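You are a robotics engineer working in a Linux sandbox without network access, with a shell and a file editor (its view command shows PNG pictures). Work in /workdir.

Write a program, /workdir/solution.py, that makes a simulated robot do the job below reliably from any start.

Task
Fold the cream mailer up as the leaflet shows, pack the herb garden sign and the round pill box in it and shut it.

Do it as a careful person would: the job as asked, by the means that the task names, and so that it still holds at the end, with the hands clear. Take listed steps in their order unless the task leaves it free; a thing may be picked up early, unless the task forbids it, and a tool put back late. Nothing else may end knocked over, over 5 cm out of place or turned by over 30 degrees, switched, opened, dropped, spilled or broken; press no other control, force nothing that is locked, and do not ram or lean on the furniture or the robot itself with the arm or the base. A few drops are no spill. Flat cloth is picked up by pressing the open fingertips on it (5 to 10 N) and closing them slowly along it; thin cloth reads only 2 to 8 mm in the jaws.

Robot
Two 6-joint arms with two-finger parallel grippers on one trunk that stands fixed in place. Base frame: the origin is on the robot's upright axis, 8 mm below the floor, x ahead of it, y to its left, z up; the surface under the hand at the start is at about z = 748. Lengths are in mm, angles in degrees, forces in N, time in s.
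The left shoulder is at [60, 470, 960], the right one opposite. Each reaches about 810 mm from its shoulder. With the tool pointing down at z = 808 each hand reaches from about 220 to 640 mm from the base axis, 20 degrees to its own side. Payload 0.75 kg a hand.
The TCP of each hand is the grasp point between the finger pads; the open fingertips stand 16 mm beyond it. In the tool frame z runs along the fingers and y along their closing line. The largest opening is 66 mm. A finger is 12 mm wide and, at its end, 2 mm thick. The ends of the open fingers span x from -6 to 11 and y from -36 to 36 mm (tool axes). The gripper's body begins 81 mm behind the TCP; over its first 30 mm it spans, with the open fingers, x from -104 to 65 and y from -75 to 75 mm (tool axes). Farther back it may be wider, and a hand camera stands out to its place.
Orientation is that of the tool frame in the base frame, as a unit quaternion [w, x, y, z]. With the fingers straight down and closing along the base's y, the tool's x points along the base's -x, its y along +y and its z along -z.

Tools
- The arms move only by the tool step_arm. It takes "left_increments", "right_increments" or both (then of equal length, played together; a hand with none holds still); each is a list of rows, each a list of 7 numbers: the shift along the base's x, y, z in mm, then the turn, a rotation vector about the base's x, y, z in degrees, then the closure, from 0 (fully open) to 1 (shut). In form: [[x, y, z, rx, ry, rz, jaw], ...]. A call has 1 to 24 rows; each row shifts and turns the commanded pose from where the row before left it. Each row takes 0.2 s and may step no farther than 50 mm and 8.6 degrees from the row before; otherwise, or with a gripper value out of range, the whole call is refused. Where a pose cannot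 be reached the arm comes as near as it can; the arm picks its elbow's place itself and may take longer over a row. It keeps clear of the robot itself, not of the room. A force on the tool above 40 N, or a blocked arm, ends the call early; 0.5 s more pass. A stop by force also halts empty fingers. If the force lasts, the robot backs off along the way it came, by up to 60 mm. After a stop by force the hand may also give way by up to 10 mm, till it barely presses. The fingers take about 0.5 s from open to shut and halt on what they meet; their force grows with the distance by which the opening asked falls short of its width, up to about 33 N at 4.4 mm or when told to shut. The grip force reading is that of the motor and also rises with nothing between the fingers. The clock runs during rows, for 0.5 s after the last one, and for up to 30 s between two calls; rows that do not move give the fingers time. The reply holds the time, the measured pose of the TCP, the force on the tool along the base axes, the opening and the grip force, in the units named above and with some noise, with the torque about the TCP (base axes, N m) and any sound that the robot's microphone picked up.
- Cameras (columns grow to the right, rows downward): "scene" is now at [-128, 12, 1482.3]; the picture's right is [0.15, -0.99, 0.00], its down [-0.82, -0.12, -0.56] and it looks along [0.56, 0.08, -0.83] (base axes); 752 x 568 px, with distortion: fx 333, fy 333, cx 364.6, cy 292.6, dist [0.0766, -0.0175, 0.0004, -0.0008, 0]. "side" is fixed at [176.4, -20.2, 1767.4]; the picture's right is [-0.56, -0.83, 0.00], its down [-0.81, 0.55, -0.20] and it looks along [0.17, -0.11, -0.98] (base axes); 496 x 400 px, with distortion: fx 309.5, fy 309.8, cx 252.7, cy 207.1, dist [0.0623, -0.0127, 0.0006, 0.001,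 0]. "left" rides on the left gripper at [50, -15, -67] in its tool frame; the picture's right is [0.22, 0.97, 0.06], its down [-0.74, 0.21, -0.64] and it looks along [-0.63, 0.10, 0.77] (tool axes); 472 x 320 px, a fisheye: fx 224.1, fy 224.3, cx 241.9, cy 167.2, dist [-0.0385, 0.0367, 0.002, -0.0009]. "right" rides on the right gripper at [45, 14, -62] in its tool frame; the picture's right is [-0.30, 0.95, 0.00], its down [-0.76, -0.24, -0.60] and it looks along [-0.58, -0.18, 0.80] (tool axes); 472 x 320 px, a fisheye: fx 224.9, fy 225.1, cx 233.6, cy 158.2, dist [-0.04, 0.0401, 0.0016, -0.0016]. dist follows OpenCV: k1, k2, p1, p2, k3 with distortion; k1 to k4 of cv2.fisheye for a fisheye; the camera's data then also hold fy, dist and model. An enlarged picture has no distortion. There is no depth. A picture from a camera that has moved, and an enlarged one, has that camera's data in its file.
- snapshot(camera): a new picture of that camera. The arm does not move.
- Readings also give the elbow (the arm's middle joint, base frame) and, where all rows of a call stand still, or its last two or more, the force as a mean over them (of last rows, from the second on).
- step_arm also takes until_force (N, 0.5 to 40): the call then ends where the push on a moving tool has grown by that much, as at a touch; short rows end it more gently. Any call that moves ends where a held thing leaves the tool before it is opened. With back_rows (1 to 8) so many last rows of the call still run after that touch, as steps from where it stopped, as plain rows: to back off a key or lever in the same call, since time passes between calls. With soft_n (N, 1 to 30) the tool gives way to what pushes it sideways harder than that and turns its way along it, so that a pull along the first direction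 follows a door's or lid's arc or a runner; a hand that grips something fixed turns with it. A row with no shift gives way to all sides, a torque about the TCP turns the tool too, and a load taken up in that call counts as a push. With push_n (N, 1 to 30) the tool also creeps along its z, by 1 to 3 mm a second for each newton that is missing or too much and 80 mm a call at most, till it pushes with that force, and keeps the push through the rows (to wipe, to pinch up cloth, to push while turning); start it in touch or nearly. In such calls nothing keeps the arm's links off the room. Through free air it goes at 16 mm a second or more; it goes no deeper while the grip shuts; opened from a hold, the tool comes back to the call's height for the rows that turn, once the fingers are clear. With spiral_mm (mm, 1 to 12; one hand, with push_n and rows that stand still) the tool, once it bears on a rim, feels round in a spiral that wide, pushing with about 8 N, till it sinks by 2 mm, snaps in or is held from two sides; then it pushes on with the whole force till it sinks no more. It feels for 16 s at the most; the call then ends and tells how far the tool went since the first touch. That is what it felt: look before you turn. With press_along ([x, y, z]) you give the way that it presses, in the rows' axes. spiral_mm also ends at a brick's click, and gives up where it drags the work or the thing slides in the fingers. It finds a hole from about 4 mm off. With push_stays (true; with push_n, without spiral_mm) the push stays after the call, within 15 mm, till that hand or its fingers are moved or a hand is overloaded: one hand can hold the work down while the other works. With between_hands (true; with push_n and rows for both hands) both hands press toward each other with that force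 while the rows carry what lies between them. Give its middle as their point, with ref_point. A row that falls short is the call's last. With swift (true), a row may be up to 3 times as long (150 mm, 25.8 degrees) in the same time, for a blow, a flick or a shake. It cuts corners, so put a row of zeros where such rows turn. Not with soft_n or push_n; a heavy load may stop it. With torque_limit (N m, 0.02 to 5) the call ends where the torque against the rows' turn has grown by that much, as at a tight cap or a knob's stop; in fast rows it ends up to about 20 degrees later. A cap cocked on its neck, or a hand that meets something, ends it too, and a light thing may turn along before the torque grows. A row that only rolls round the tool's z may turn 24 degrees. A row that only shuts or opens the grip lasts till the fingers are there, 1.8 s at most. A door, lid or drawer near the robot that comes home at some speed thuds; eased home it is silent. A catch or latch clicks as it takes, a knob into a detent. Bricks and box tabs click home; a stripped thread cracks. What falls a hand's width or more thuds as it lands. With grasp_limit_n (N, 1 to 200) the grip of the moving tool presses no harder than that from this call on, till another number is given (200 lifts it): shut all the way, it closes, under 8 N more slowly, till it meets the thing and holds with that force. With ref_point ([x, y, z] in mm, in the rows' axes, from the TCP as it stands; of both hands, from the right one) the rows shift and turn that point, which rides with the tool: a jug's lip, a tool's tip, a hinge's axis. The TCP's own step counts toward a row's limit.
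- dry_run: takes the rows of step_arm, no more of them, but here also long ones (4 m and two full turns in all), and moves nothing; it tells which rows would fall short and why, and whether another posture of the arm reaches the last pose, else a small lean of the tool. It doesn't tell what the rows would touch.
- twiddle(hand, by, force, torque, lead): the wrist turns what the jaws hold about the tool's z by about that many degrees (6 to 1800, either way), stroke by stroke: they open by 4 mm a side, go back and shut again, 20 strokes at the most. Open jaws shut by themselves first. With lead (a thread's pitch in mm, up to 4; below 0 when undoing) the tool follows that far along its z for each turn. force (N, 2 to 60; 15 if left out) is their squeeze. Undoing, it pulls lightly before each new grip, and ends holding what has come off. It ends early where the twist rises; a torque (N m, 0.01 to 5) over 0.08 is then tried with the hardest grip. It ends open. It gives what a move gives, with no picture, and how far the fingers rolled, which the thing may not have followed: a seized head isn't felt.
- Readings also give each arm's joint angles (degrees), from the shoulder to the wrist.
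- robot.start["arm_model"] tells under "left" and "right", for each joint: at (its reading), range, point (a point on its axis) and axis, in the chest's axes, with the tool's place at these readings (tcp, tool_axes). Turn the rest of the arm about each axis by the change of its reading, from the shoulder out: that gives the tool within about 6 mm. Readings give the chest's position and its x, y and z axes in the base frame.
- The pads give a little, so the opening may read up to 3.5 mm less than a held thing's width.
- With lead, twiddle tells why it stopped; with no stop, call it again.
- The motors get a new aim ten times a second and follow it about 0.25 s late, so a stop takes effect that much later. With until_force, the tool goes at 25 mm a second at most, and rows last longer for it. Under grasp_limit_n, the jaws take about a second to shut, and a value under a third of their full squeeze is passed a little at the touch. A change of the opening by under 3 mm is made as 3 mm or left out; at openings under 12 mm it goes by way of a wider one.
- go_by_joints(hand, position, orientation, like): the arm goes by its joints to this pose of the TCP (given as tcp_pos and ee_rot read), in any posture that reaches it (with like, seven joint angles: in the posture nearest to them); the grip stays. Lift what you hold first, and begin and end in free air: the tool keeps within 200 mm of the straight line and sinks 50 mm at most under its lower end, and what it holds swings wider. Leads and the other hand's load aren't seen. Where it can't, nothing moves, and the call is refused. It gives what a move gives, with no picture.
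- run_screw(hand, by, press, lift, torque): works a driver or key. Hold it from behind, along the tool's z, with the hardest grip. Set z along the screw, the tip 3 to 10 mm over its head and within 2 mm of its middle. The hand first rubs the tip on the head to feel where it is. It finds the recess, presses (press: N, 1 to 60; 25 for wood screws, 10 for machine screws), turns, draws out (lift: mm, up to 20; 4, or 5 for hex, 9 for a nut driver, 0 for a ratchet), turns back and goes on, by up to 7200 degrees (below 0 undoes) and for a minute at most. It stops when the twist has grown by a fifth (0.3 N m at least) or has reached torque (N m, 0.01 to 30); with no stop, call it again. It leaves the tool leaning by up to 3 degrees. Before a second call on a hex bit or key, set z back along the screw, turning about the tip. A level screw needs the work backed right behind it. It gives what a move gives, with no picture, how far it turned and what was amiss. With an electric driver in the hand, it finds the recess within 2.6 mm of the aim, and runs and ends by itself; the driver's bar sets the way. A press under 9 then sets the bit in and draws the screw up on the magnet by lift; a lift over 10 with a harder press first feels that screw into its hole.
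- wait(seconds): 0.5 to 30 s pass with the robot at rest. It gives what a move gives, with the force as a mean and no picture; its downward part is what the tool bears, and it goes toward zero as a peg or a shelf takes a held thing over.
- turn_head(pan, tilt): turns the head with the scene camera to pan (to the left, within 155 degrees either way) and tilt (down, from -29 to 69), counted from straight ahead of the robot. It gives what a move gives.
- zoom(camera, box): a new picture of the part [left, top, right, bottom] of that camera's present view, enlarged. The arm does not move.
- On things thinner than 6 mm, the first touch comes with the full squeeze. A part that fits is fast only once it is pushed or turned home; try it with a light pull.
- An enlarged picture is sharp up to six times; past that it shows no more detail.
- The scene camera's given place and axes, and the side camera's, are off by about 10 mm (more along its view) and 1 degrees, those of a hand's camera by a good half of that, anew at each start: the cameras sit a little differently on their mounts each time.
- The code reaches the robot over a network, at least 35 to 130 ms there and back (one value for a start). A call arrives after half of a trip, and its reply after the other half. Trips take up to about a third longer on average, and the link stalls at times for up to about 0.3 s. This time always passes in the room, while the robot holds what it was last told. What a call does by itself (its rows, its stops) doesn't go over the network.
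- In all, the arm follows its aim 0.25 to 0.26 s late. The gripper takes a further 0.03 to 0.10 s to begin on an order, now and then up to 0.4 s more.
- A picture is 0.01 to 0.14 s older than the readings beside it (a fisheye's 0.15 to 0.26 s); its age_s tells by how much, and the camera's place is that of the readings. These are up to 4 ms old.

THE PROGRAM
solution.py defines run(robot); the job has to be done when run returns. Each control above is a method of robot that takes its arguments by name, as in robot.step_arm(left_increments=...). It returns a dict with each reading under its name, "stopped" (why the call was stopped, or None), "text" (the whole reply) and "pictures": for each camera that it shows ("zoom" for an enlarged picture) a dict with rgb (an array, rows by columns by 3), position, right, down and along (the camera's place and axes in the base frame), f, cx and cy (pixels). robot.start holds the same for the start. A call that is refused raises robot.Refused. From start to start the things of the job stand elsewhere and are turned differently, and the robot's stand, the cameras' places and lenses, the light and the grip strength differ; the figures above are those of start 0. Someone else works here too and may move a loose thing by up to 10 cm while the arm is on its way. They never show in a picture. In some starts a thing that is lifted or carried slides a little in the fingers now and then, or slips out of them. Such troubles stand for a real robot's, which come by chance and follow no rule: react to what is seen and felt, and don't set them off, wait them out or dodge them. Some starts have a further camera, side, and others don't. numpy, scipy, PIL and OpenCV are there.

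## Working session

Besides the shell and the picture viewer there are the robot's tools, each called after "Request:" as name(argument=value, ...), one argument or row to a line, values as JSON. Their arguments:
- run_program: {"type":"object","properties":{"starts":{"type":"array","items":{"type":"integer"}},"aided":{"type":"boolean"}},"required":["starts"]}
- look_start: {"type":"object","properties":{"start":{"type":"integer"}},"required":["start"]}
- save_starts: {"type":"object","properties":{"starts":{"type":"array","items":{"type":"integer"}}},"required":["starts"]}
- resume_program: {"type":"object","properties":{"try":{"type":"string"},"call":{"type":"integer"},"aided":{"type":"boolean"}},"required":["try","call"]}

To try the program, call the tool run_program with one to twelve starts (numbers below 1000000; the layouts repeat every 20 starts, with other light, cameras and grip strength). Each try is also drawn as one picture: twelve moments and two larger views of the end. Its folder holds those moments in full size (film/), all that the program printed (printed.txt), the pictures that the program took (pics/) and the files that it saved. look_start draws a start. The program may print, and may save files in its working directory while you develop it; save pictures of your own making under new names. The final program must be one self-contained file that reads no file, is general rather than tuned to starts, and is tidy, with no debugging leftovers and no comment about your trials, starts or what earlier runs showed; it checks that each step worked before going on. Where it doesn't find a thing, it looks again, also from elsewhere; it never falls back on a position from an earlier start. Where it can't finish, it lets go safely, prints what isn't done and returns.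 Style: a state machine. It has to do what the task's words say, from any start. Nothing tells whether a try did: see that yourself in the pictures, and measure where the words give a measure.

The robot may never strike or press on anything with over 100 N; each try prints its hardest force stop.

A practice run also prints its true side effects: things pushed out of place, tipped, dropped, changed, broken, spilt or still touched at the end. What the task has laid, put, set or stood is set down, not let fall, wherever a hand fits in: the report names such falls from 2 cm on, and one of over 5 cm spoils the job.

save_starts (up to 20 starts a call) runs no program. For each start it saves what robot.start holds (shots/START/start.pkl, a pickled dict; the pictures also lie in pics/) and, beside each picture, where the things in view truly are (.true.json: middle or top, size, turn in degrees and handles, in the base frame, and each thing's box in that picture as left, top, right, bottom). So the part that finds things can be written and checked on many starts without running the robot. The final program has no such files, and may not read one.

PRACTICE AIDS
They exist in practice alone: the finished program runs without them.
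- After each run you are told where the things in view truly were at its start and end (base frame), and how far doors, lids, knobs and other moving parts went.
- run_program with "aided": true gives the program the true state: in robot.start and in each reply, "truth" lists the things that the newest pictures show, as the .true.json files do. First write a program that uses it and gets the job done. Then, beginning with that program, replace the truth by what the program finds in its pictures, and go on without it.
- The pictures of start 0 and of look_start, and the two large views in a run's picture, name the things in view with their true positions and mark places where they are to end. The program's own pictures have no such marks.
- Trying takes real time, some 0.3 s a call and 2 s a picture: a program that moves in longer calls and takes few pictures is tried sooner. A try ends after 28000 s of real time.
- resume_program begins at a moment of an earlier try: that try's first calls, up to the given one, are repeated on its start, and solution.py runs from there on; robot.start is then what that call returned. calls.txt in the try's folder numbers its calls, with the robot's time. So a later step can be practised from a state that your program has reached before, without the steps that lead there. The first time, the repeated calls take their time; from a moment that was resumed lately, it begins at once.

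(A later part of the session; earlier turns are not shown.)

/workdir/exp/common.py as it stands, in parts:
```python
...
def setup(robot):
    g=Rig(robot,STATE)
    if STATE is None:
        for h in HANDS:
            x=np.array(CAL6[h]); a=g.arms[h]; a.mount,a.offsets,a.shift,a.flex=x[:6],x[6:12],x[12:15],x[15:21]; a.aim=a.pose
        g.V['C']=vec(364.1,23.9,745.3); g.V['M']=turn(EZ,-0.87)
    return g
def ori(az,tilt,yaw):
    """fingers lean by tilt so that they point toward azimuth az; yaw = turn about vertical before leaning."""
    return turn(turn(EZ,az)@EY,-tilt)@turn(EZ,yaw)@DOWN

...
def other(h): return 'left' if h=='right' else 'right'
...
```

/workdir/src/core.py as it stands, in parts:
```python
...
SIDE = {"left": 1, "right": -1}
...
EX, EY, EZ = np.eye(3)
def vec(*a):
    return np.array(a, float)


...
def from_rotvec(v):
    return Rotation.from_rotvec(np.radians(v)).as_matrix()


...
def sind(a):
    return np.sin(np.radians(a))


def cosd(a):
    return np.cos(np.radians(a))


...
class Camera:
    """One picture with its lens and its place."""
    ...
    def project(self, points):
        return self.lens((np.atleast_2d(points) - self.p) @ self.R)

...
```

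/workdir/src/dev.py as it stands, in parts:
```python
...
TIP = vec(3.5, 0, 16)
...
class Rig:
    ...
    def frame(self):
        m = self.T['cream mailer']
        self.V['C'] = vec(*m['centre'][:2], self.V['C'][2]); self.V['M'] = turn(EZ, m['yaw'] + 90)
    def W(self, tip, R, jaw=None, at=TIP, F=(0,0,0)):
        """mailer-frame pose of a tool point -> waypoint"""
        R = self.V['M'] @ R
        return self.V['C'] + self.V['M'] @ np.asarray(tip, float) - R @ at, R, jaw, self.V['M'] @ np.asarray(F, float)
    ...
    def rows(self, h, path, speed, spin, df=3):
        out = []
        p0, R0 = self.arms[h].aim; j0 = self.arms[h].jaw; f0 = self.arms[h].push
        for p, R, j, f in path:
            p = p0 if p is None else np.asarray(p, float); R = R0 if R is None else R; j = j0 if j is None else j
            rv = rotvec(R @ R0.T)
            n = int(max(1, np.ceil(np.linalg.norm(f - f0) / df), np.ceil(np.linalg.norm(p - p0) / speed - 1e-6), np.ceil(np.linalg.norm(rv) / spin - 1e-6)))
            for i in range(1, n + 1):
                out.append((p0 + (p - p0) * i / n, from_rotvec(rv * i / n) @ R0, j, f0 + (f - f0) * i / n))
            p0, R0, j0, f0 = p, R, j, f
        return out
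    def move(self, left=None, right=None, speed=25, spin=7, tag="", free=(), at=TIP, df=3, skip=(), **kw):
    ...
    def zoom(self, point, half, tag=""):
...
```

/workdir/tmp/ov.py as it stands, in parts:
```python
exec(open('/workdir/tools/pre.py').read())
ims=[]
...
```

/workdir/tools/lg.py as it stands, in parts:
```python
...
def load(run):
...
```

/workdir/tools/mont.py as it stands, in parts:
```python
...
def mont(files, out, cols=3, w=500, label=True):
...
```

```bash
cd /workdir; cat tools/mk.py tools/pv.py tools/v.sh tools/show.py tools/pre.py tools/lg.py; for i in 14 15 16 17; do echo "--- e$i"; cat exp/e$i.py; done
```

```text
# mk.py exp/file.py [run call]  -> solution.py (with STATE of that call embedded, for resume)
import sys,pickle,base64,zlib
sys.path.insert(0,'/workdir/tools'); from lg import load
s=''.join(open('/workdir/src/'+f).read() for f in('core.py','model.py','arm.py','geom.py','dev.py'))
if len(sys.argv)>2:
    st=[r for r in load(sys.argv[2]) if r['n']==int(sys.argv[3])][0]['state']
    s+='\nimport base64,zlib\nSTATE=pickle.loads(zlib.decompress(base64.b64decode(%r)))\n'%base64.b64encode(zlib.compress(pickle.dumps(st)))
else: s+='\nSTATE=None\n'
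s+=open('/workdir/exp/common.py').read()+open(sys.argv[1]).read()
compile(s,'solution.py','exec'); open('/workdir/solution.py','w').write(s)
# offline preview of solution.py (no physics)
import os,sys,pickle,numpy as np
os.chdir('/workdir/tmp')
if os.path.exists('out.txt'): os.remove('out.txt')
G={}; exec(open('/workdir/solution.py').read(),G)
start=pickle.load(open('/workdir/shots/6/start.pkl','rb'))
G['Rig'].log=lambda *a:None
class Fake:
    start=start
    def step_arm(s,**k):
        r=dict(text='',stopped=None)
        for h,a in RIG[0].arms.items():
            p,R=a.to_read(*a.aim); q=G['Rotation'].from_matrix(R).as_quat()
            r.update({h+'_tcp_pos':p,h+'_ee_rot':[q[3],*q[:3]],h+'_contact_force':[0,0,0],h+'_grip_width':66*(1-a.jaw)})
        return r
    def zoom(s,**k): return dict(pictures={'zoom':start['pictures']['scene']})
    def snapshot(s,camera): return dict(pictures=start['pictures'])
    def wait(s,**k): return {}
RIG=[]; su=G['setup']
G['setup']=lambda r:(RIG.append(su(r)),RIG[0])[1]
G['run'](Fake())
print(''.join(l for l in open('out.txt') if '??' in l))
#!/bin/bash
# v.sh cols width [sel..] : newest run
cd /workdir; d=$(ls -d runs/* | tail -1); grep -v "^[0-9]* go " $d/out.txt | cut -c1-200; tail -5 $d/printed.txt; python3 tools/show.py $(basename $d) "$@"
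# show.py run cols width [n ...]  -> tmp/m.png
import sys,cv2,numpy as np,os
sys.path.insert(0,'/workdir/tools')
from lg import load; from mont import mont
if os.path.exists('/workdir/tmp/m.png'): os.remove('/workdir/tmp/m.png')
L=load(sys.argv[1]); sel=sys.argv[4:]
ims=[]
for r in L:
    if r.get('pictures') and (not sel or str(r['n']) in sel or r['tag'] in sel):
        for k,p in r['pictures'].items():
            im=np.ascontiguousarray(p['rgb'][:,:,::-1]); im=(255*(im/255.)**0.75).astype(np.uint8); cv2.putText(im,f"{r['n']} {r['tag']}",(4,22),0,0.8,(0,255,255),2); ims.append(im)
print(len(ims)); mont(ims,'/workdir/tmp/m.png',int(sys.argv[2]),int(sys.argv[3]))
import sys; sys.path[:0]=['/workdir/tools']
for _f in('core','model','arm','geom'): exec(open(f'/workdir/src/{_f}.py').read())
from lg import load; from mont import mont
import pickle
np.set_printoptions(precision=2,suppress=True,linewidth=200)
import pickle,glob
def load(run):
    d=glob.glob(f'/workdir/runs/{int(run):03d}_*')[0] if str(run).isdigit() else f'/workdir/runs/{run}'
    out=[]
    with open(d+'/log.pkl','rb') as f:
        while True:
            try: out.append(pickle.load(f))
            except EOFError: break
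    return out
--- e14

def run(robot):
    g=setup(robot); W=g.W
    up(g,60,'left','right')
    RL=ori(-90,40,-90)
    hold(g,'left',(85,10),RL)
    scoop(g,'right',(54,-30),(-1,0),169,turn(EY,-6)@turn(EZ,90)@DOWN,PADP,7,42,16,'back')
    up(g,130,'left','right')
    g.zoom([50,0,0],200,'seesaw')
    hold(g,'left',(-15,30),ori(-90,45,-90),0,z=100)
    g.zoom([50,0,0],200,'held'); g.frame()
    RR=ori(90,45,0)
    arc=lambda a,y,r=128:vec(54+r*cosd(a),y,r*sind(a))
    g.move(right=[W(arc(0,-150)+EZ*110,RR,1),W(arc(0,-150)+EZ*15,RR,1)],tag='go',free=True)
    g.move(right=[W(arc(3,-140),RR,1),W(arc(3,-118),RR,1)],tag='under',speed=8)
    g.zoom([120,-60,30],130,'under')
    a0=3
    for a1,y in ((30,-116),(60,-112),(85,-100),(110,-90)):
        g.move(right=[W(arc(a,y),RR,1) for a in np.linspace(a0,a1,6)[1:]],tag='raise',speed=15); a0=a1
        g.zoom([60,0,70],170,'raise')
--- e15

def run(robot):
    g=setup(robot); W=g.W; g.frame()
    RR=ori(65,45,-25)
    arc=lambda a,y,r=180:vec(54+r*cosd(a),y,r*sind(a))
    g.move(right=[W(arc(0,-95)+EZ*110,RR,1),W(arc(0,-95)+EZ*25,RR,1)],tag='go',free=True)
    g.move(right=[W(arc(4,-90),RR,1),W(arc(4,-58),RR,1)],tag='under',speed=8)
    g.zoom([150,-60,30],130,'under')
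    a0=4
    for a1,y in ((30,-56),(60,-50),(110,-45)):
        g.move(right=[W(arc(a,y),RR,1) for a in np.linspace(a0,a1,6)[1:]],tag='raise',speed=20); a0=a1
        g.zoom([60,0,70],190,'raise')
    g.move(right=[W(arc(a,-50),RR,1) for a in np.linspace(110,42,8)[1:]],tag='go',speed=25)
    g.zoom([60,0,70],190,'rest'); g.frame()
    up(g,40,'left')
    hold(g,'left',(0,175),ori(-90,35,-90),0,z=30)
    a0=42; R2=ori(90,40,0)
    for a1,y,R,r in ((90,-45,RR,180),(130,-40,R2,170),(150,-40,R2,160),(168,-40,R2,150)):
        g.move(right=[W(arc(a,y,r),R,1) for a in np.linspace(a0,a1,5)[1:]],tag='over',speed=20); a0=a1
        g.zoom([0,0,70],190,'over')
    g.move(right=[W(arc(a,-50,170),R2,1) for a in np.linspace(168,65,10)[1:]]+[W(arc(65,-200,190),R2,1)],tag='go',speed=25)
    g.zoom([0,0,70],190,'rest'); g.frame()
--- e16

def run(robot):
    g=setup(robot); W=g.W; g.frame()
    up(g,60,'left')
    g.move(right=[W([-125,-30,80],g.V['M'].T@g.arms['right'].aim[1],0,PADP)],tag='go')
    hold(g,'left',(32,25),ori(-90,42,-90),1)
    g.zoom([-40,0,30],120,'held'); g.frame()
    RR=turn(EY,-8)@turn(EZ,90)@DOWN
    scoop(g,'right',(-54,-30),(-1,0),61,RR,PADP,12,55,25,'front'); g.frame(); g.expect(front=25)
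    RR=turn(EY,-18)@turn(EX,20)@turn(EZ,90)@DOWN; lo=TIP+vec(0,16.5,0)
    arc=lambda a,r=45:vec(-54-r*cosd(a),-45,1+r*sind(a))
    g.move(right=[W([-122,-45,40],RR,.5,lo),W([-118,-45,16],RR,.5,lo)],tag='go',at=lo,speed=10)
    a0=15
    for a1,F in ((60,0),(100,0),(135,0),(150,2),(165,8)):
        g.move(right=[W(arc(a),RR,.5,lo,F=F*vec(sind(a),0,cosd(a))) for a in np.linspace(a0,a1,5)[1:]],tag='over',speed=12,at=lo,skip=['front']); a0=a1
        g.zoom([-40,0,30],120,'over')
    g.move(right=[W(arc(a),RR,.5,lo) for a in np.linspace(160,55,8)]+[W([-90,-45,110],RR,.5,lo)],tag='go',speed=15,at=lo,skip=['front'])
    g.zoom([-40,0,30],120,'rest')
--- e17

def run(robot):
    g=setup(robot); W=g.W; g.frame()
    RR=turn(EY,-22)@turn(EX,10)@turn(EZ,90)@DOWN; lo=TIP+vec(0,16.5,0)
    arc=lambda a,r=48:vec(-54-r*cosd(a),-45,2+r*sind(a))
    g.move(right=[W([-122,-45,40],RR,.5,lo),W([-120,-45,3],RR,.5,lo)],tag='go',at=lo,speed=10)
    g.move(right=[W(arc(a,r),RR,.5,lo) for a,r in ((0,56),(8,53),(16,50),(24,48))],tag='under',at=lo,speed=5,skip=['front'])
    g.zoom([-40,0,30],120,'over')
    a0=24
    for a1,F in ((60,0),(100,0),(135,0),(150,2),(165,6)):
        RR=turn(EY,-22)@turn(EX,20)@turn(EZ,90)@DOWN
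        g.move(right=[W(arc(a),RR,.5,lo,F=F*vec(sind(a),0,cosd(a))) for a in np.linspace(a0,a1,5)[1:]],tag='over',speed=12,at=lo,skip=['front']); a0=a1
        g.zoom([-40,0,30],120,'over')
    g.move(right=[W(arc(a),RR,.5,lo) for a in np.linspace(160,55,8)]+[W([-90,-45,110],RR,.5,lo)],tag='go',speed=15,at=lo,skip=['front'])
    g.zoom([-40,0,30],120,'rest')
```

View /workdir/start0/pics/000_scene.png

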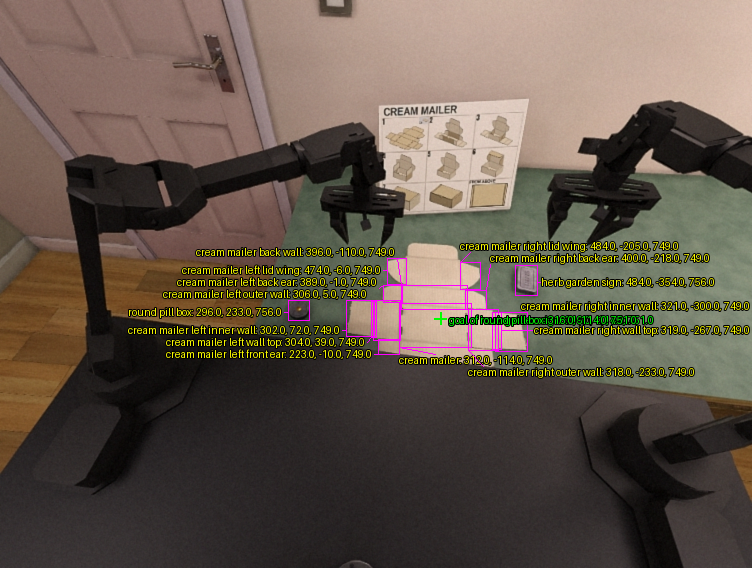

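```bash
cd /workdir; tools/v.sh 3 600; ls runs/021_start6 runs/021_start6/film; ls tmp | head -80
```

```text
   ?? 37 go 8 r:front(3,tip-,7)
38 under r tip [-105.5  -46.    16.2] miss [-7.3 -1.1 -5.4 -0.9  0.4 -0.5] F [-4.  -2.1 -3.2] w 33.1
   == 39 over M [406.0, 23.0, 747.0] -87.0 0  back=13 front=24
40 over r tip [-89.8 -43.4  37.6] miss [-11.6   1.4  -6.   -0.9   0.1  -0.9] F [-5.4 -2.  -1.7] w 33.4
   == 41 over M [407.0, 22.0, 747.0] -86.0 0  back=12 front=49
42 over r tip [-54.2 -40.5  48.7] miss [-8.6  4.3 -0.6 -0.7 -0.1 -0.7] F [-6.7 -3.5  1.6] w 33.1
   == 43 over M [407.0, 22.0, 747.0] -86.0 0  back=12 front=90
44 over r tip [-24.6 -39.6  39.8] miss [-4.8  5.1  3.8 -0.2 -0.4 -0.2] F [-4.7 -2.1  3.6] w 32.7
   == 45 over M [407.0, 22.0, 747.0] -86.0 0  back=12 front=129
46 over r tip [-16.7 -39.1  33. ] miss [-4.6  5.4  7.   0.3 -0.8 -0.1] F [-8.  -6.3 10.2] w 32.9
   == 47 over M [407.0, 22.0, 747.0] -86.0 0  back=12 front=141 Lfear=-12 Rfear=-12
48 over r tip [-10.9 -39.   26.2] miss [-3.7  5.6 11.8  0.3 -1.  -0.3] F [-10.3  -9.   19.2] w 32.9
   == 49 over M [407.0, 22.0, 747.0] -86.0 0  back=12 front=153 Lfear=-47 Rfear=-47
   == 51 rest M [407.0, 22.0, 747.0] -86.0 0  back=12 front=82 Lfear=-31 Rfear=-31
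7
runs/021_start6:
calls.txt
film
film.png
log.pkl
out.txt
pics
printed.txt
solution.py

runs/021_start6/film:
00_38s.png
01_44s.png
02_44s.png
03_51s.png
04_51s.png
05_58s.png
06_58s.png
07_64s.png
08_64s.png
09_70s.png
10_70s.png
11_70s.png
cal.pkl
fit.py
fit2.py
fit3.py
g.py
g2.py
m.png
m2.png
out.txt
ov.py
pnp.py
```

View /workdir/tmp/m.png

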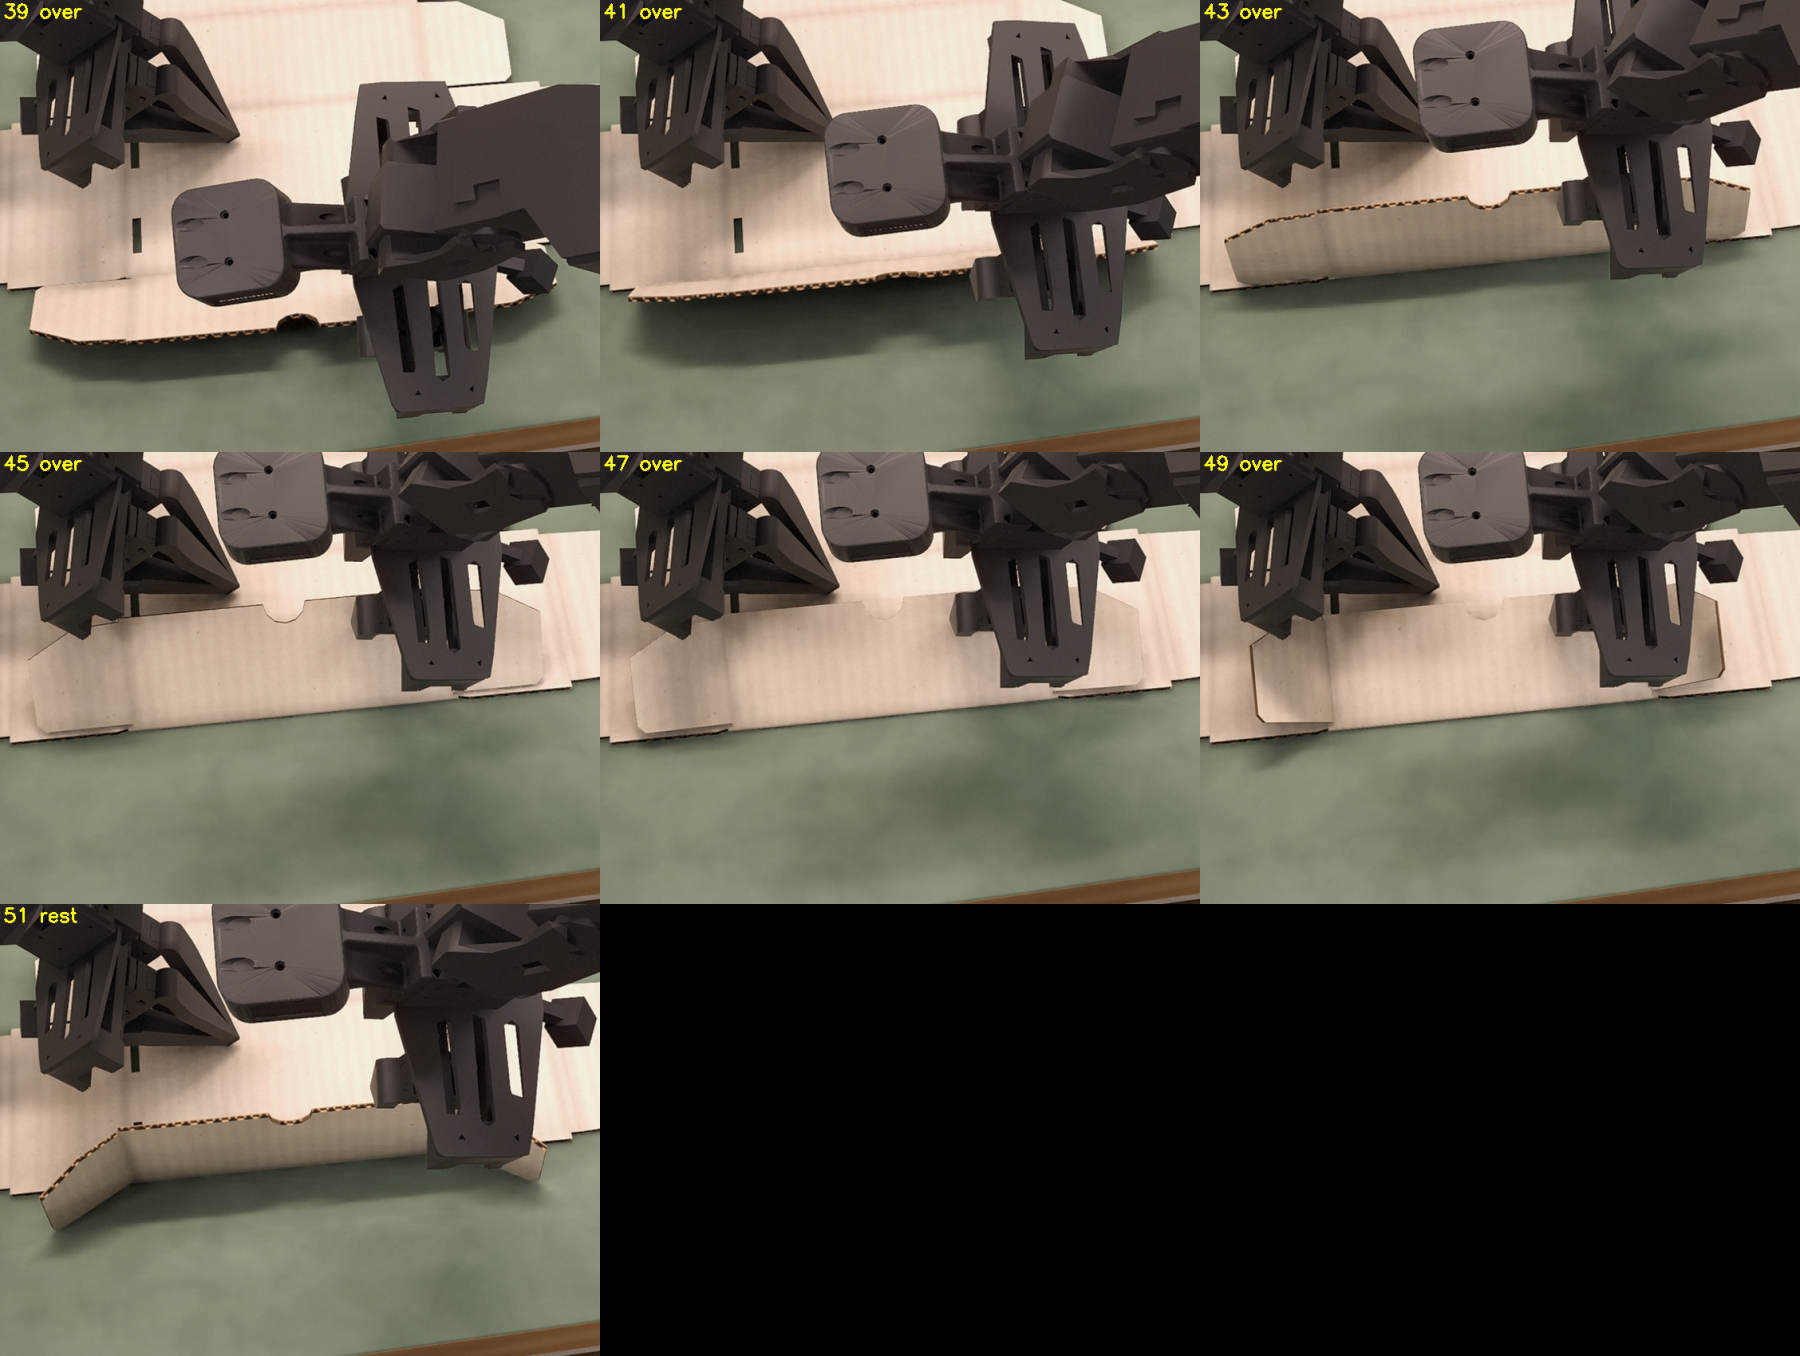

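```bash
cd /workdir; cat tools/lst.py; cat tools/mont.py; cat > tmp/top.py <<'E'
exec(open('/workdir/tools/pre.py').read())
import json,glob
ims=[]
for s in range(20):
    st=pickle.load(open(f'/workdir/shots/{s}/start.pkl','rb'))
    c=Camera(st['pictures']['scene'])
    xs=np.arange(850,50,-2.5); ys=np.arange(550,-550,-2.5)
    X,Y=np.meshgrid(xs,ys,indexing='ij')
    uv=c.project(np.c_[X.ravel(),Y.ravel(),np.full(X.size,742)]).reshape(*X.shape,2).astype(np.float32)
    im=cv2.remap(c.rgb[:,:,::-1],uv[...,0],uv[...,1],cv2.INTER_LINEAR)
    im=(255*(im/255.)**.7).astype(np.uint8)
    cv2.drawMarker(im,(220,int((850-395)/2.5)),(0,0,255),0,12,1)
    cv2.putText(im,str(s),(4,24),0,.8,(0,255,255),2); ims.append(im)
mont(ims,'/workdir/tmp/m.png',4,440)
E
python3 tmp/top.py; cat shots/6/pics/*scene*.true.json | head -c 2500
```

```text
import json,glob,pickle
for s in range(20):
    T={}
    for f in glob.glob(f'shots/{s}/pics/*.true.json'):
        j=json.load(open(f))
        for t in (j if isinstance(j,list) else j['things']): T[t['name']]=t
    st=pickle.load(open(f'shots/{s}/start.pkl','rb'))
    print(s,list(st['pictures']),st['head pan, tilt'],st['left_tcp_pos'],st['right_tcp_pos'], st['pictures']['scene']['position'])
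    for n,t in T.items():
        if 'moves' not in t: print('   ',n,t.get('centre',t.get('top')),t.get('size'),t.get('yaw'),t.get('foot_top_z'))
import sys, cv2, numpy as np
def mont(files, out, cols=3, w=500, label=True):
    ims=[]
    for f in files:
        im=cv2.imread(f) if isinstance(f,str) else f
        h=int(im.shape[0]*w/im.shape[1]); im=cv2.resize(im,(w,h),interpolation=cv2.INTER_AREA if w<im.shape[1] else cv2.INTER_CUBIC)
        if label and isinstance(f,str): cv2.putText(im,f.split('/')[-1][:-4],(4,14),0,0.5,(0,255,255),1)
        ims.append(im)
    H=max(i.shape[0] for i in ims)
    ims=[np.pad(i,((0,H-i.shape[0]),(0,0),(0,0))) for i in ims]
    while len(ims)%cols: ims.append(np.zeros_like(ims[0]))
    cv2.imwrite(out,np.vstack([np.hstack(ims[i:i+cols]) for i in range(0,len(ims),cols)]))
if __name__=='__main__':
    mont(sys.argv[4:],sys.argv[1],int(sys.argv[2]),int(sys.argv[3]))
{"time_s": 0.0, "things": [{"name": "cream mailer", "centre": [364.0, 24.0, 747.0], "size": [176.0, 108.0, 3.0], "yaw": -91.0, "tilt": 0, "foot_top_z": [745.0, 748.0], "box": [313, 265, 382, 300]}, {"name": "herb garden sign", "centre": [541.0, -395.0, 753.0], "size": [79.0, 46.0, 17.0], "yaw": -17.0, "tilt": 0, "foot_top_z": [745.0, 762.0], "box": [478, 213, 497, 238]}, {"name": "cream mailer inside", "top": [368.0, 24.0, 748.0], "size": [132.0, 81.0], "yaw": -91.0}, {"name": "round pill box", "centre": [308.0, 338.0, 753.0], "size": [49.0, 49.0, 16.0], "yaw": 50.0, "tilt": 0, "foot_top_z": [745.0, 761.0], "box": [209, 294, 232, 314]}, {"name": "cream mailer left wall top", "centre": [366.0, 177.0, 747.0], "moves": "turns", "axis": [1.0, -0.01, 0.0], "pivot": [366.0, 173.0, 747.0], "now": 0.0, "shut_open": [90.0, 0.0], "box": [286, 268, 292, 300]}, {"name": "cream mailer left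 outer wall", "centre": [366.0, 143.0, 747.0], "moves": "turns", "axis": [1.0, -0.01, 0.0], "pivot": [365.0, 112.0, 747.0], "now": -0.0, "shut_open": [90.0, 0.0], "box": [288, 266, 315, 302]}, {"name": "cream mailer left inner wall", "centre": [367.0, 210.0, 747.0], "handles": [[367.0, 232.0, 747.0]], "moves": "turns", "axis": [1.0, -0.01, 0.0], "pivot": [367.0, 180.0, 747.0], "now": 0.0, "shut_open": [90.0, 0.0], "box": [262, 268, 290, 301]}, {"name": "cream mailer left back ear", "centre": [449.0, 131.0, 747.0], "handles": [[445.0, 150.0, 747.0]], "moves": "turns", "axis": [1.0, -0.01, 0.0], "pivot": [451.0, 108.0, 747.0], "now": 0.0, "shut_open": [90.0, 0.0], "box": [298, 250, 317, 266]}, {"name": "cream mailer left front ear", "centre": [283.0, 134.0, 747.0], "handles": [[287.0, 152.0, 747.0]], "moves": "turns", "axis": [1.0, -0.01, 0.0], "pivot": [280.0, 110.0, 747.0], "now": -0.0, "shut_open": [90.0, 0.0], "box": [293, 301, 314, 321]}, {"name": "cream mailer left lid wing", "centre": [533.0, 121.0, 747.0], "handles": [[544.0, 142.0, 747.0]], "moves": "turns", "axis": [1.0, -0.01, 0.0], "pivot": [531.0, 98.0, 747.0], "now": 0.0, "shut_open": [90.0, 0.0], "box": [303, 224, 322, 249]}, {"name": "cream mailer back wall", "centre": [449.0, 23.0, 747.0], "moves": "turns", "axis": [-0.01, -1.0, 0.0], "pivot": [418.0, 23.0, 747.0], "now": -0.0, "shut_open": [90.0, 0.0], "box": [316, 248, 379, 267]}, {"name": "cream mailer front wall", "centre": [280.0, 25.0, 747.0], "moves": "turns", "axis": [0.01, 1.0, 0.0], "pivot": [310.0, 25.0, 747.0], "now": 0.0, "shut_open": [90.0, 0.0], "box": [3
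```

View /workdir/tmp/m.png

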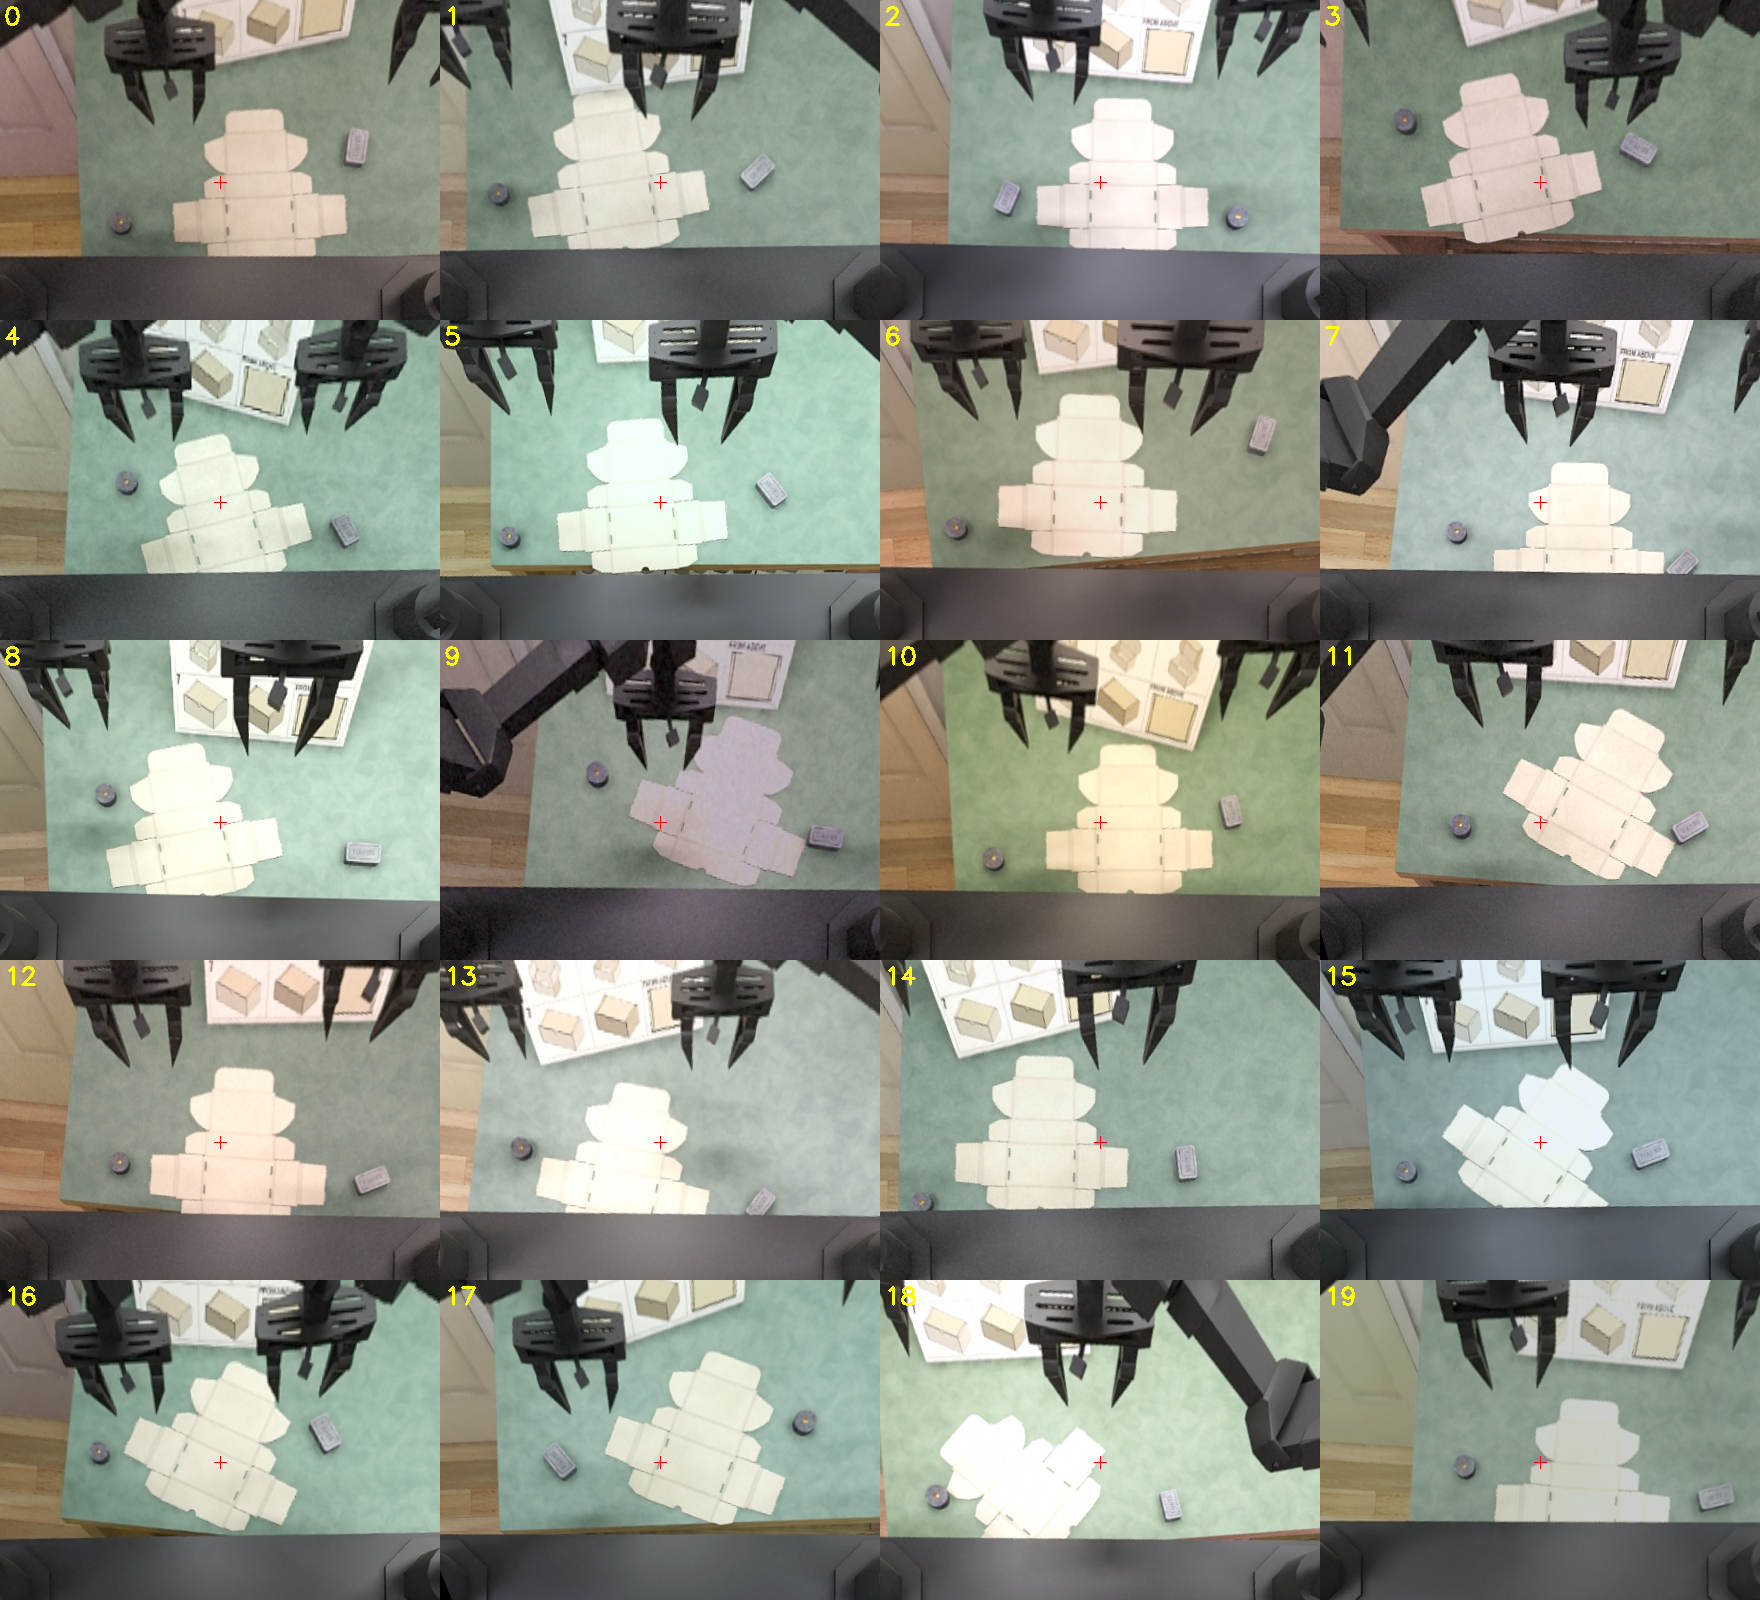

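```bash
cd /workdir
python3 - <<'E'
import re
s=open('src/dev.py').read()
s=s.replace("from_rotvec(rv * i / n) @ R0, j, f0","from_rotvec(rv * i / n) @ R0, j0 + (j - j0) * i / n, f0")
open('src/dev.py','w').write(s)
E
cat >> exp/common.py <<'E'

MIR=np.diag([1.,-1,1])
class Hd:
    """one hand, in coordinates written for the right hand and mirrored for the left"""
    def __init__(s,g,h): s.g,s.h=g,h; s.S=MIR if h=='left' else np.eye(3); s.at=TIP
    def w(s,p,R,gap=0,pad=0,F=(0,0,0)):
        s.at=s.S@(TIP+EY*pad*gap/2)
        return s.g.W(s.S@np.asarray(p,float),s.S@R@s.S,1-gap/66,s.at,s.S@np.asarray(F,float))
    def go(s,path,tag='go',**k): return s.g.move(**{s.h:path},tag=tag,at=s.at,**k)
    def hold(s,xy,R,gap=66,F=20,z=60):
        p=vec(*xy,2.8+5*abs(R[2,0])); w=s.w
        s.go([w(p+EZ*z,R,gap),w(p+EZ*12,R,gap)],free=True)
        s.go([w(p,R,gap),w(p,R,gap,F=-EZ*F)],'hold',speed=5,df=6)
    def up(s,z): up(s.g,z,s.h)
def steps(a,b,n): return np.linspace(a,b,n+1)[1:]
E
cat > exp/e18.py <<'E'

def front_ear(g,H):
    w=H.w; ear=H.h+' front ear'; sg=-SIDE[H.h]
    arc=lambda a,r=35,z=18:vec(-57+r*sind(a),-85-r*cosd(a),z)
    R1=ori(45,15,90); R2=ori(75,20,90)
    H.go([w(arc(-65,42,85),R1),w(arc(-65,42,25),R1)],free=True)
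    H.go([w(arc(a),R1) for a in steps(-60,45,7)]+[w(arc(50,38),R2,55,-1)],'ear',speed=12,skip=[ear])
    g.zoom([-40,-70*sg,30],110,'ear')
    H.go([w([-27,-75,18],R2,55,-1),w([-30,-60,18],R2,36,-1),w([-36,-52,18],R2,28,-1)],'ear',speed=8,skip=['front'])
    g.zoom([-40,-70*sg,30],110,'ear')
    H.go([w([-53,-52,18],R2,0,-1)],'pinch',speed=4,skip=['front'])
    g.zoom([-40,-70*sg,30],110,'pinch')
    H.go([w([-36,-52,18],R2,32,-1),w([-30,-60,18],R2,45,-1),w([-27,-75,18],R2,55,-1),w([-27,-105,20],R2,55,-1),w([-27,-115,80],R2,55,-1)],speed=10,skip=['front'])
    g.zoom([-40,-70*sg,30],110,'rest')
def side_scoop(g,H,P=7):
    w=H.w; R=ori(90,6,180); sg=-SIDE[H.h]; o=other(H.h); F0=g.arms[o].push
    H.go([w([0,-224,80],R,66,1),w([0,-224,13],R,66,1)],free=True)
    H.go([w([0,-222,1],R,66,1,-EZ*2),w([0,-213.7,1],R,66,1,-EZ*2)],speed=4)
    g.move(**{o:[(None,None,None,F0-g.V['M']@EY*sg*P*.5)],H.h:[w([0,-213.7,1],R,66,1,[0,P,-2])]},tag='push',at=H.at)
    H.go([w([0,y,z],R,66,1,[0,p,1.5]) for y,z,p in ((-213,8,P),(-211,17,P),(-207,27,P),(-200,37,P*.8),(-191,46,P*.6),(-180,53,P*.5),(-168,58,P*.4))],'lift',df=50)
    g.zoom([0,-150*sg,30],110,'lift')
    g.move(**{o:[(None,None,None,F0)],H.h:[w([0,y,z],R,66,1) for y,z in ((-190,48),(-205,35),(-225,30),(-230,70))]},tag='go',speed=12)
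    g.zoom([0,-150*sg,30],110,'rest')
def side_roll(g,H):
    w=H.w; sg=-SIDE[H.h]; sk=[H.h+' outer']; Z=lambda t:g.zoom([0,-90*sg,50],120,t)
    arc=lambda a,r=103:vec(0,-88.2-r*cosd(a),r*sind(a))
    R1=ori(90,48,90)
    H.go([w([0,-240,70],R1),w([0,-228,12],R1)],free=True)
    H.go([w([0,-215,4],R1),w([0,-198,4],R1)]+[w(arc(a,r),R1) for a,r in ((8,106),(15,103),(25,103),(35,103))],'under',speed=8,skip=sk)
    Z('under')
    H.go([w(arc(a),ori(90,t,y)) for a,t,y in ((50,45,110),(65,40,135),(80,35,160),(90,30,180))],'raise',speed=15,skip=sk)
    Z('raise')
    ov=lambda a,r=42:vec(0,-88+r*sind(a),63+r*cosd(a))
    H.go([w(ov(a),ori(90,t,180),F=3*vec(0,cosd(a),-sind(a))) for a,t in ((20,24),(40,16),(60,8),(80,0))],'over',speed=10,skip=sk)
    Z('over')
    R=ori(90,0,180)
    H.go([w([0,-44,67],R,66,-1,-EZ*3)],'open',speed=8,skip=sk)
    Z('open')
    H.go([w([0,-43,50],R,60,-1,-EZ*3),w([0,-46,40],R,46,-1,-EZ*3)],'down',speed=6,skip=sk)
    Z('down')
    H.go([w([0,-55,28],R,35,-1,-EZ*3),w([0,-65,22],R,25,-1,-EZ*2)],'down',speed=5,skip=sk)
    Z('down')
    H.go([w([0,-85,22],R,0,-1)],'pinch',speed=3,skip=sk)
    Z('pinch')
    H.go([w([0,-85,22],R,40),w([0,-85,22],R,40),w([0,-85,110],R,40),w([0,-200,150],R,40)],speed=15,skip=sk)
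    Z('rest')
def run(robot):
    g=setup(robot); g.frame(); L,R=Hd(g,'left'),Hd(g,'right')
    L.up(50); L.hold((10,-45),ori(90,42,90))
    g.zoom([-40,-70,30],150,'held'); g.frame()
    front_ear(g,R); g.frame()
    side_scoop(g,R); g.frame()
    side_roll(g,R)
E
python3 tools/mk.py exp/e18.py 21 51 && python3 tools/pv.py
```

```text
   ?? 73 under 15 r:table(2,cube,4)
   ?? 77 over 8 hands(2,d405/rail,7)
   ?? 79 open 4 hands(13,d405/rail,1)
```

```bash
cd /workdir; sed -i 's/R1=ori(90,48,90)/R1=ori(90,45,90)/; s/((20,24),(40,16),(60,8),(80,0))/((20,24),(40,18),(60,14),(80,10))/; s/L.hold((10,-45)/L.hold((10,-55)/' exp/e18.py; python3 tools/mk.py exp/e18.py 21 51 && python3 tools/pv.py
```

```text
(no output)
```

Request:
resume_program(
  try="021_start6",
  call=51,
  aided=true,
)

```text
start 6: the program ran to its end; ended at 124 s after 37 calls; force stops 0; side effects: om is still touched; picture: runs/022_start6/film.png
truly, at the start (base frame, mm): cream mailer middle [364.0, 24.0, 747.0], turned -91.0 degrees; herb garden sign middle [541.0, -395.0, 753.0], turned -17.0 degrees; cream mailer inside top [368.0, 24.0, 748.0], turned -91.0 degrees; round pill box middle [308.0, 338.0, 753.0], turned 50.0 degrees; cream mailer left wall top middle [366.0, 177.0, 747.0], turned to 0.0 degrees (shut 90.0, open 0.0); cream mailer left outer wall middle [366.0, 143.0, 747.0], turned to -0.0 degrees (shut 90.0, open 0.0); cream mailer left inner wall middle [367.0, 210.0, 747.0], turned to 0.0 degrees (shut 90.0, open 0.0); cream mailer left back ear middle [449.0, 131.0, 747.0], turned to 0.0 degrees (shut 90.0, open 0.0); cream mailer left front ear middle [283.0, 134.0, 747.0], turned to -0.0 degrees (shut 90.0, open 0.0); cream mailer left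 lid wing middle [533.0, 121.0, 747.0], turned to 0.0 degrees (shut 90.0, open 0.0); cream mailer back wall middle [449.0, 23.0, 747.0], turned to -0.0 degrees (shut 90.0, open 0.0); cream mailer front wall middle [280.0, 25.0, 747.0], turned to 0.0 degrees (shut 90.0, open 0.0); cream mailer lid middle [532.0, 21.0, 747.0], turned to -0.0 degrees (shut 90.0, open 0.0); cream mailer right front ear middle [279.0, -84.0, 747.0], turned to -0.0 degrees (shut 90.0, open 0.0); cream mailer right outer wall middle [362.0, -95.0, 747.0], turned to -0.0 degrees (shut 90.0, open 0.0); cream mailer right wall top middle [362.0, -129.0, 747.0], turned to 0.0 degrees (shut 90.0, open 0.0)
truly, at the end (base frame, mm): cream mailer middle [430.0, 37.0, 747.0], turned -74.0 degrees; herb garden sign middle [541.0, -395.0, 753.0], turned -17.0 degrees; cream mailer inside top [434.0, 39.0, 748.0], turned -74.0 degrees; round pill box middle [308.0, 338.0, 753.0], turned 50.0 degrees; cream mailer left outer wall middle [397.0, 152.0, 747.0], turned to 0.6 degrees (shut 90.0, open 0.0); cream mailer left back ear middle [479.0, 165.0, 753.0], turned to 0.0 degrees (shut 90.0, open 0.0); cream mailer back wall middle [511.0, 61.0, 753.0], turned to 12.2 degrees (shut 90.0, open 0.0); cream mailer front wall middle [373.0, 21.0, 776.0], turned to 79.2 degrees (shut 90.0, open 0.0); cream mailer left front ear middle [332.0, 119.0, 773.0], turned to -30.8 degrees (shut 90.0, open 0.0); cream mailer left wall top middle [387.0, 184.0, 747.0], turned to 0.1 degrees (shut 90.0, open 0.0); cream mailer left inner wall middle [378.0, 216.0, 748.0], turned to 0.0 degrees (shut 90.0, open 0.0); cream mailer right inner wall middle [481.0, -137.0, 763.0], turned to 8.8 degrees (shut 90.0, open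 0.0); cream mailer left lid wing middle [561.0, 179.0, 770.0], turned to 0.1 degrees (shut 90.0, open 0.0); cream mailer lid middle [589.0, 84.0, 770.0], turned to -0.3 degrees (shut 90.0, open 0.0); cream mailer right wall top middle [473.0, -109.0, 748.0], turned to 20.2 degrees (shut 90.0, open 0.0); cream mailer right front ear middle [405.0, -83.0, 776.0], turned to 4.2 degrees (shut 90.0, open 0.0)
truly, parts that move: cream mailer left wall top turns from 90 (shut) to 0 (open) degrees: 0 at the start, 0 to 0.1 on the way, 0.1 at the end; cream mailer left outer wall turns from 90 (shut) to 0 (open) degrees: -0 at the start, -0 to 0.6 on the way, 0.6 at the end; cream mailer left inner wall turns from 90 (shut) to 0 (open) degrees: 0 at the start, 0 to 0 on the way, 0 at the end; cream mailer left back ear turns from 90 (shut) to 0 (open) degrees: 0 at the start, 0 to 0 on the way, 0 at the end; cream mailer left front ear turns from 90 (shut) to 0 (open) degrees: -0 at the start, -46.9 to -0 on the way, -30.8 at the end; cream mailer left lid wing turns from 90 (shut) to 0 (open) degrees: 0 at the start, 0 to 0.1 on the way, 0.1 at the end; cream mailer back wall turns from 90 (shut) to 0 (open) degrees: -0 at the start, -0 to 12.6 on the way, 12.2 at the end; cream mailer front wall turns from 90 (shut) to 0 (open) degrees: 0 at the start, 0 to 152.9 on the way, 79.2 at the end
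```

```bash
cd /workdir; tools/v.sh 4 450
```

```text
54 hold l tip [12.2 52.7  6.5] miss [ 2.3 -2.1  0.3 -0.1 -0.4 -0. ] F [ 0.8 -0.8 22. ] w 65.8
   == 55 held M [407.0, 22.0, 747.0] -86.0 0  back=12 front=82 Lfear=-31 Rfear=-31
57 ear r tip [ -28.  -109.6   17.2] miss [-0.1 -0.4 -0.8 -0.  -0.1 -0.4] F [ 2.4  2.  -1.1] w 54.6
   == 58 ear M [421.0, 28.0, 747.0] -78.0 0  back=12 front=95 Lfear=-31 Louter=1 Rfear=14 Rtop=1
59 ear r tip [-14.6 -83.1  15.2] miss [ 23.6 -28.3  -2.6   0.2   1.1   3.6] F [ -7.8 -26.9  12.2] w 27.3
   == 60 ear M [431.0, 38.0, 747.0] -73.0 0  back=12 front=101 Lfear=-31 Louter=1 Rfear=15 Router=-1 Rtop=1
61 pinch r tip [-57.4 -50.8  15.6] miss [-4.4  0.9 -2.4 -0.4 -0.  -0.7] F [ 1.9  2.8 -2.4] w 0.0
   == 62 pinch M [430.0, 38.0, 747.0] -74.0 0  back=12 front=82 Lfear=-31 Louter=1 Rfear=4 Rtop=1
   == 64 rest M [430.0, 38.0, 747.0] -74.0 0  back=12 front=82 Lfear=-31 Louter=1 Rfear=4 Rtop=1
   ?? 65 go 18 l:front(4,root-,17)
   ?? 66 go 7 l:front(4,root-,6)
   ?? 67 push 3 l:front(4,root-,2)
67 push l tip [44.3 42.1  6.7] miss [14.6  9.8  0.4 -1.4 -0.2 -1.2] F [-0.5  9.4 23.4] w 65.7
67 push r tip [  -1.1 -212.     2.5] miss [-1.3  1.4  1.5 -0.  -0.3  0.2] F [-2.7 -9.9  5.5] w 66.0
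   ?? 68 lift 7 l:front(4,root-,6)
68 lift r tip [  -1.2 -163.2   61.4] miss [-2.9  4.   3.6  0.3  0.2 -0.7] F [-3.6 -5.6  0.3] w 65.1
   == 69 lift M [430.0, 38.0, 747.0] -74.0 0  back=12 front=81 Lfear=-31 Louter=1 Rfear=4 Rinner=28 Router=3 Rtop=48
   ?? 70 go 11 r:right inner(0,tip-,8)
   == 71 rest M [430.0, 38.0, 747.0] -74.0 0  back=12 front=81 Lfear=-31 Louter=1 Rfear=4 Rinner=11 Router=1 Rtop=22
73 under r tip [   2.6 -178.3   56.4] miss [ 4.  -4.8 -2.7  0.1  0.   0.3] F [ 0.2 -1.8 -3.2] w 0.0
   == 74 under M [430.0, 38.0, 747.0] -74.0 0  back=12 front=79 Lfear=-31 Louter=1 Rfear=4 Rinner=21 Router=3 Rtop=43
   ?? 75 raise 14 r:roll(roll -172,13)
75 raise r tip [ -0.3 -88.2 103.4] miss [-0.2 -0.   0.5 -0.1 -0.3  0.2] F [-4.9 -2.7  0. ] w 0.0
   == 76 raise M [430.0, 38.0, 747.0] -74.0 0  back=12 front=79 Lfear=-31 Louter=1 Rfear=4 Rinner=9 Rtop=20
   ?? 77 over 8 hands(10,d405/rail,7)
77 over r tip [ -2.3 -46.7  66.1] miss [-2.  -0.6 -4.1 -0.2 -0.6 -0.4] F [-4.7 -4.7  0.4] w 0.0
   == 78 over M [430.0, 37.0, 747.0] -74.0 0  back=12 front=79 Lfear=-31 Louter=1 Rfear=4 Rinner=9 Rtop=20
   ?? 79 open 4 hands(14,d405/rail,1)
79 open r tip [  1.2 -46.2  61.8] miss [ 1.8 -1.7 -5.1 -0.2 -0.5  0. ] F [-4.1 -3.7  0.2] w 66.0
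   == 80 open M [430.0, 37.0, 747.0] -74.0 0  back=12 front=79 Lfear=-31 Louter=1 Rfear=4 Rinner=9 Rtop=20
81 down r tip [ -1.2 -48.4  36. ] miss [-0.3 -2.5 -3.7 -0.5 -0.6 -0.3] F [-5.3 -5.2  1.1] w 45.8
   == 82 down M [430.0, 37.0, 747.0] -74.0 0  back=12 front=79 Lfear=-31 Louter=1 Rfear=4 Rinner=9 Rtop=20
83 down r tip [  1.  -66.8  19.1] miss [ 1.5 -1.3 -2.8 -0.3 -0.4 -0.1] F [ 5.6  5.2 -2. ] w 24.8
   == 84 down M [430.0, 37.0, 747.0] -74.0 0  back=12 front=79 Lfear=-31 Louter=1 Rfear=4 Rinner=9 Rtop=20
85 pinch r tip [  1.9 -84.9  21. ] miss [ 1.9  0.8 -1.  -0.3 -0.4  0. ] F [ 6.4  6.4 -1.1] w 0.0
   == 86 pinch M [430.0, 37.0, 747.0] -74.0 0  back=12 front=79 Lfear=-31 Louter=1 Rfear=4 Rinner=9 Rtop=20
   == 88 rest M [430.0, 37.0, 747.0] -74.0 0  back=12 front=79 Lfear=-31 Louter=1 Rfear=4 Rinner=9 Rtop=20
15
```

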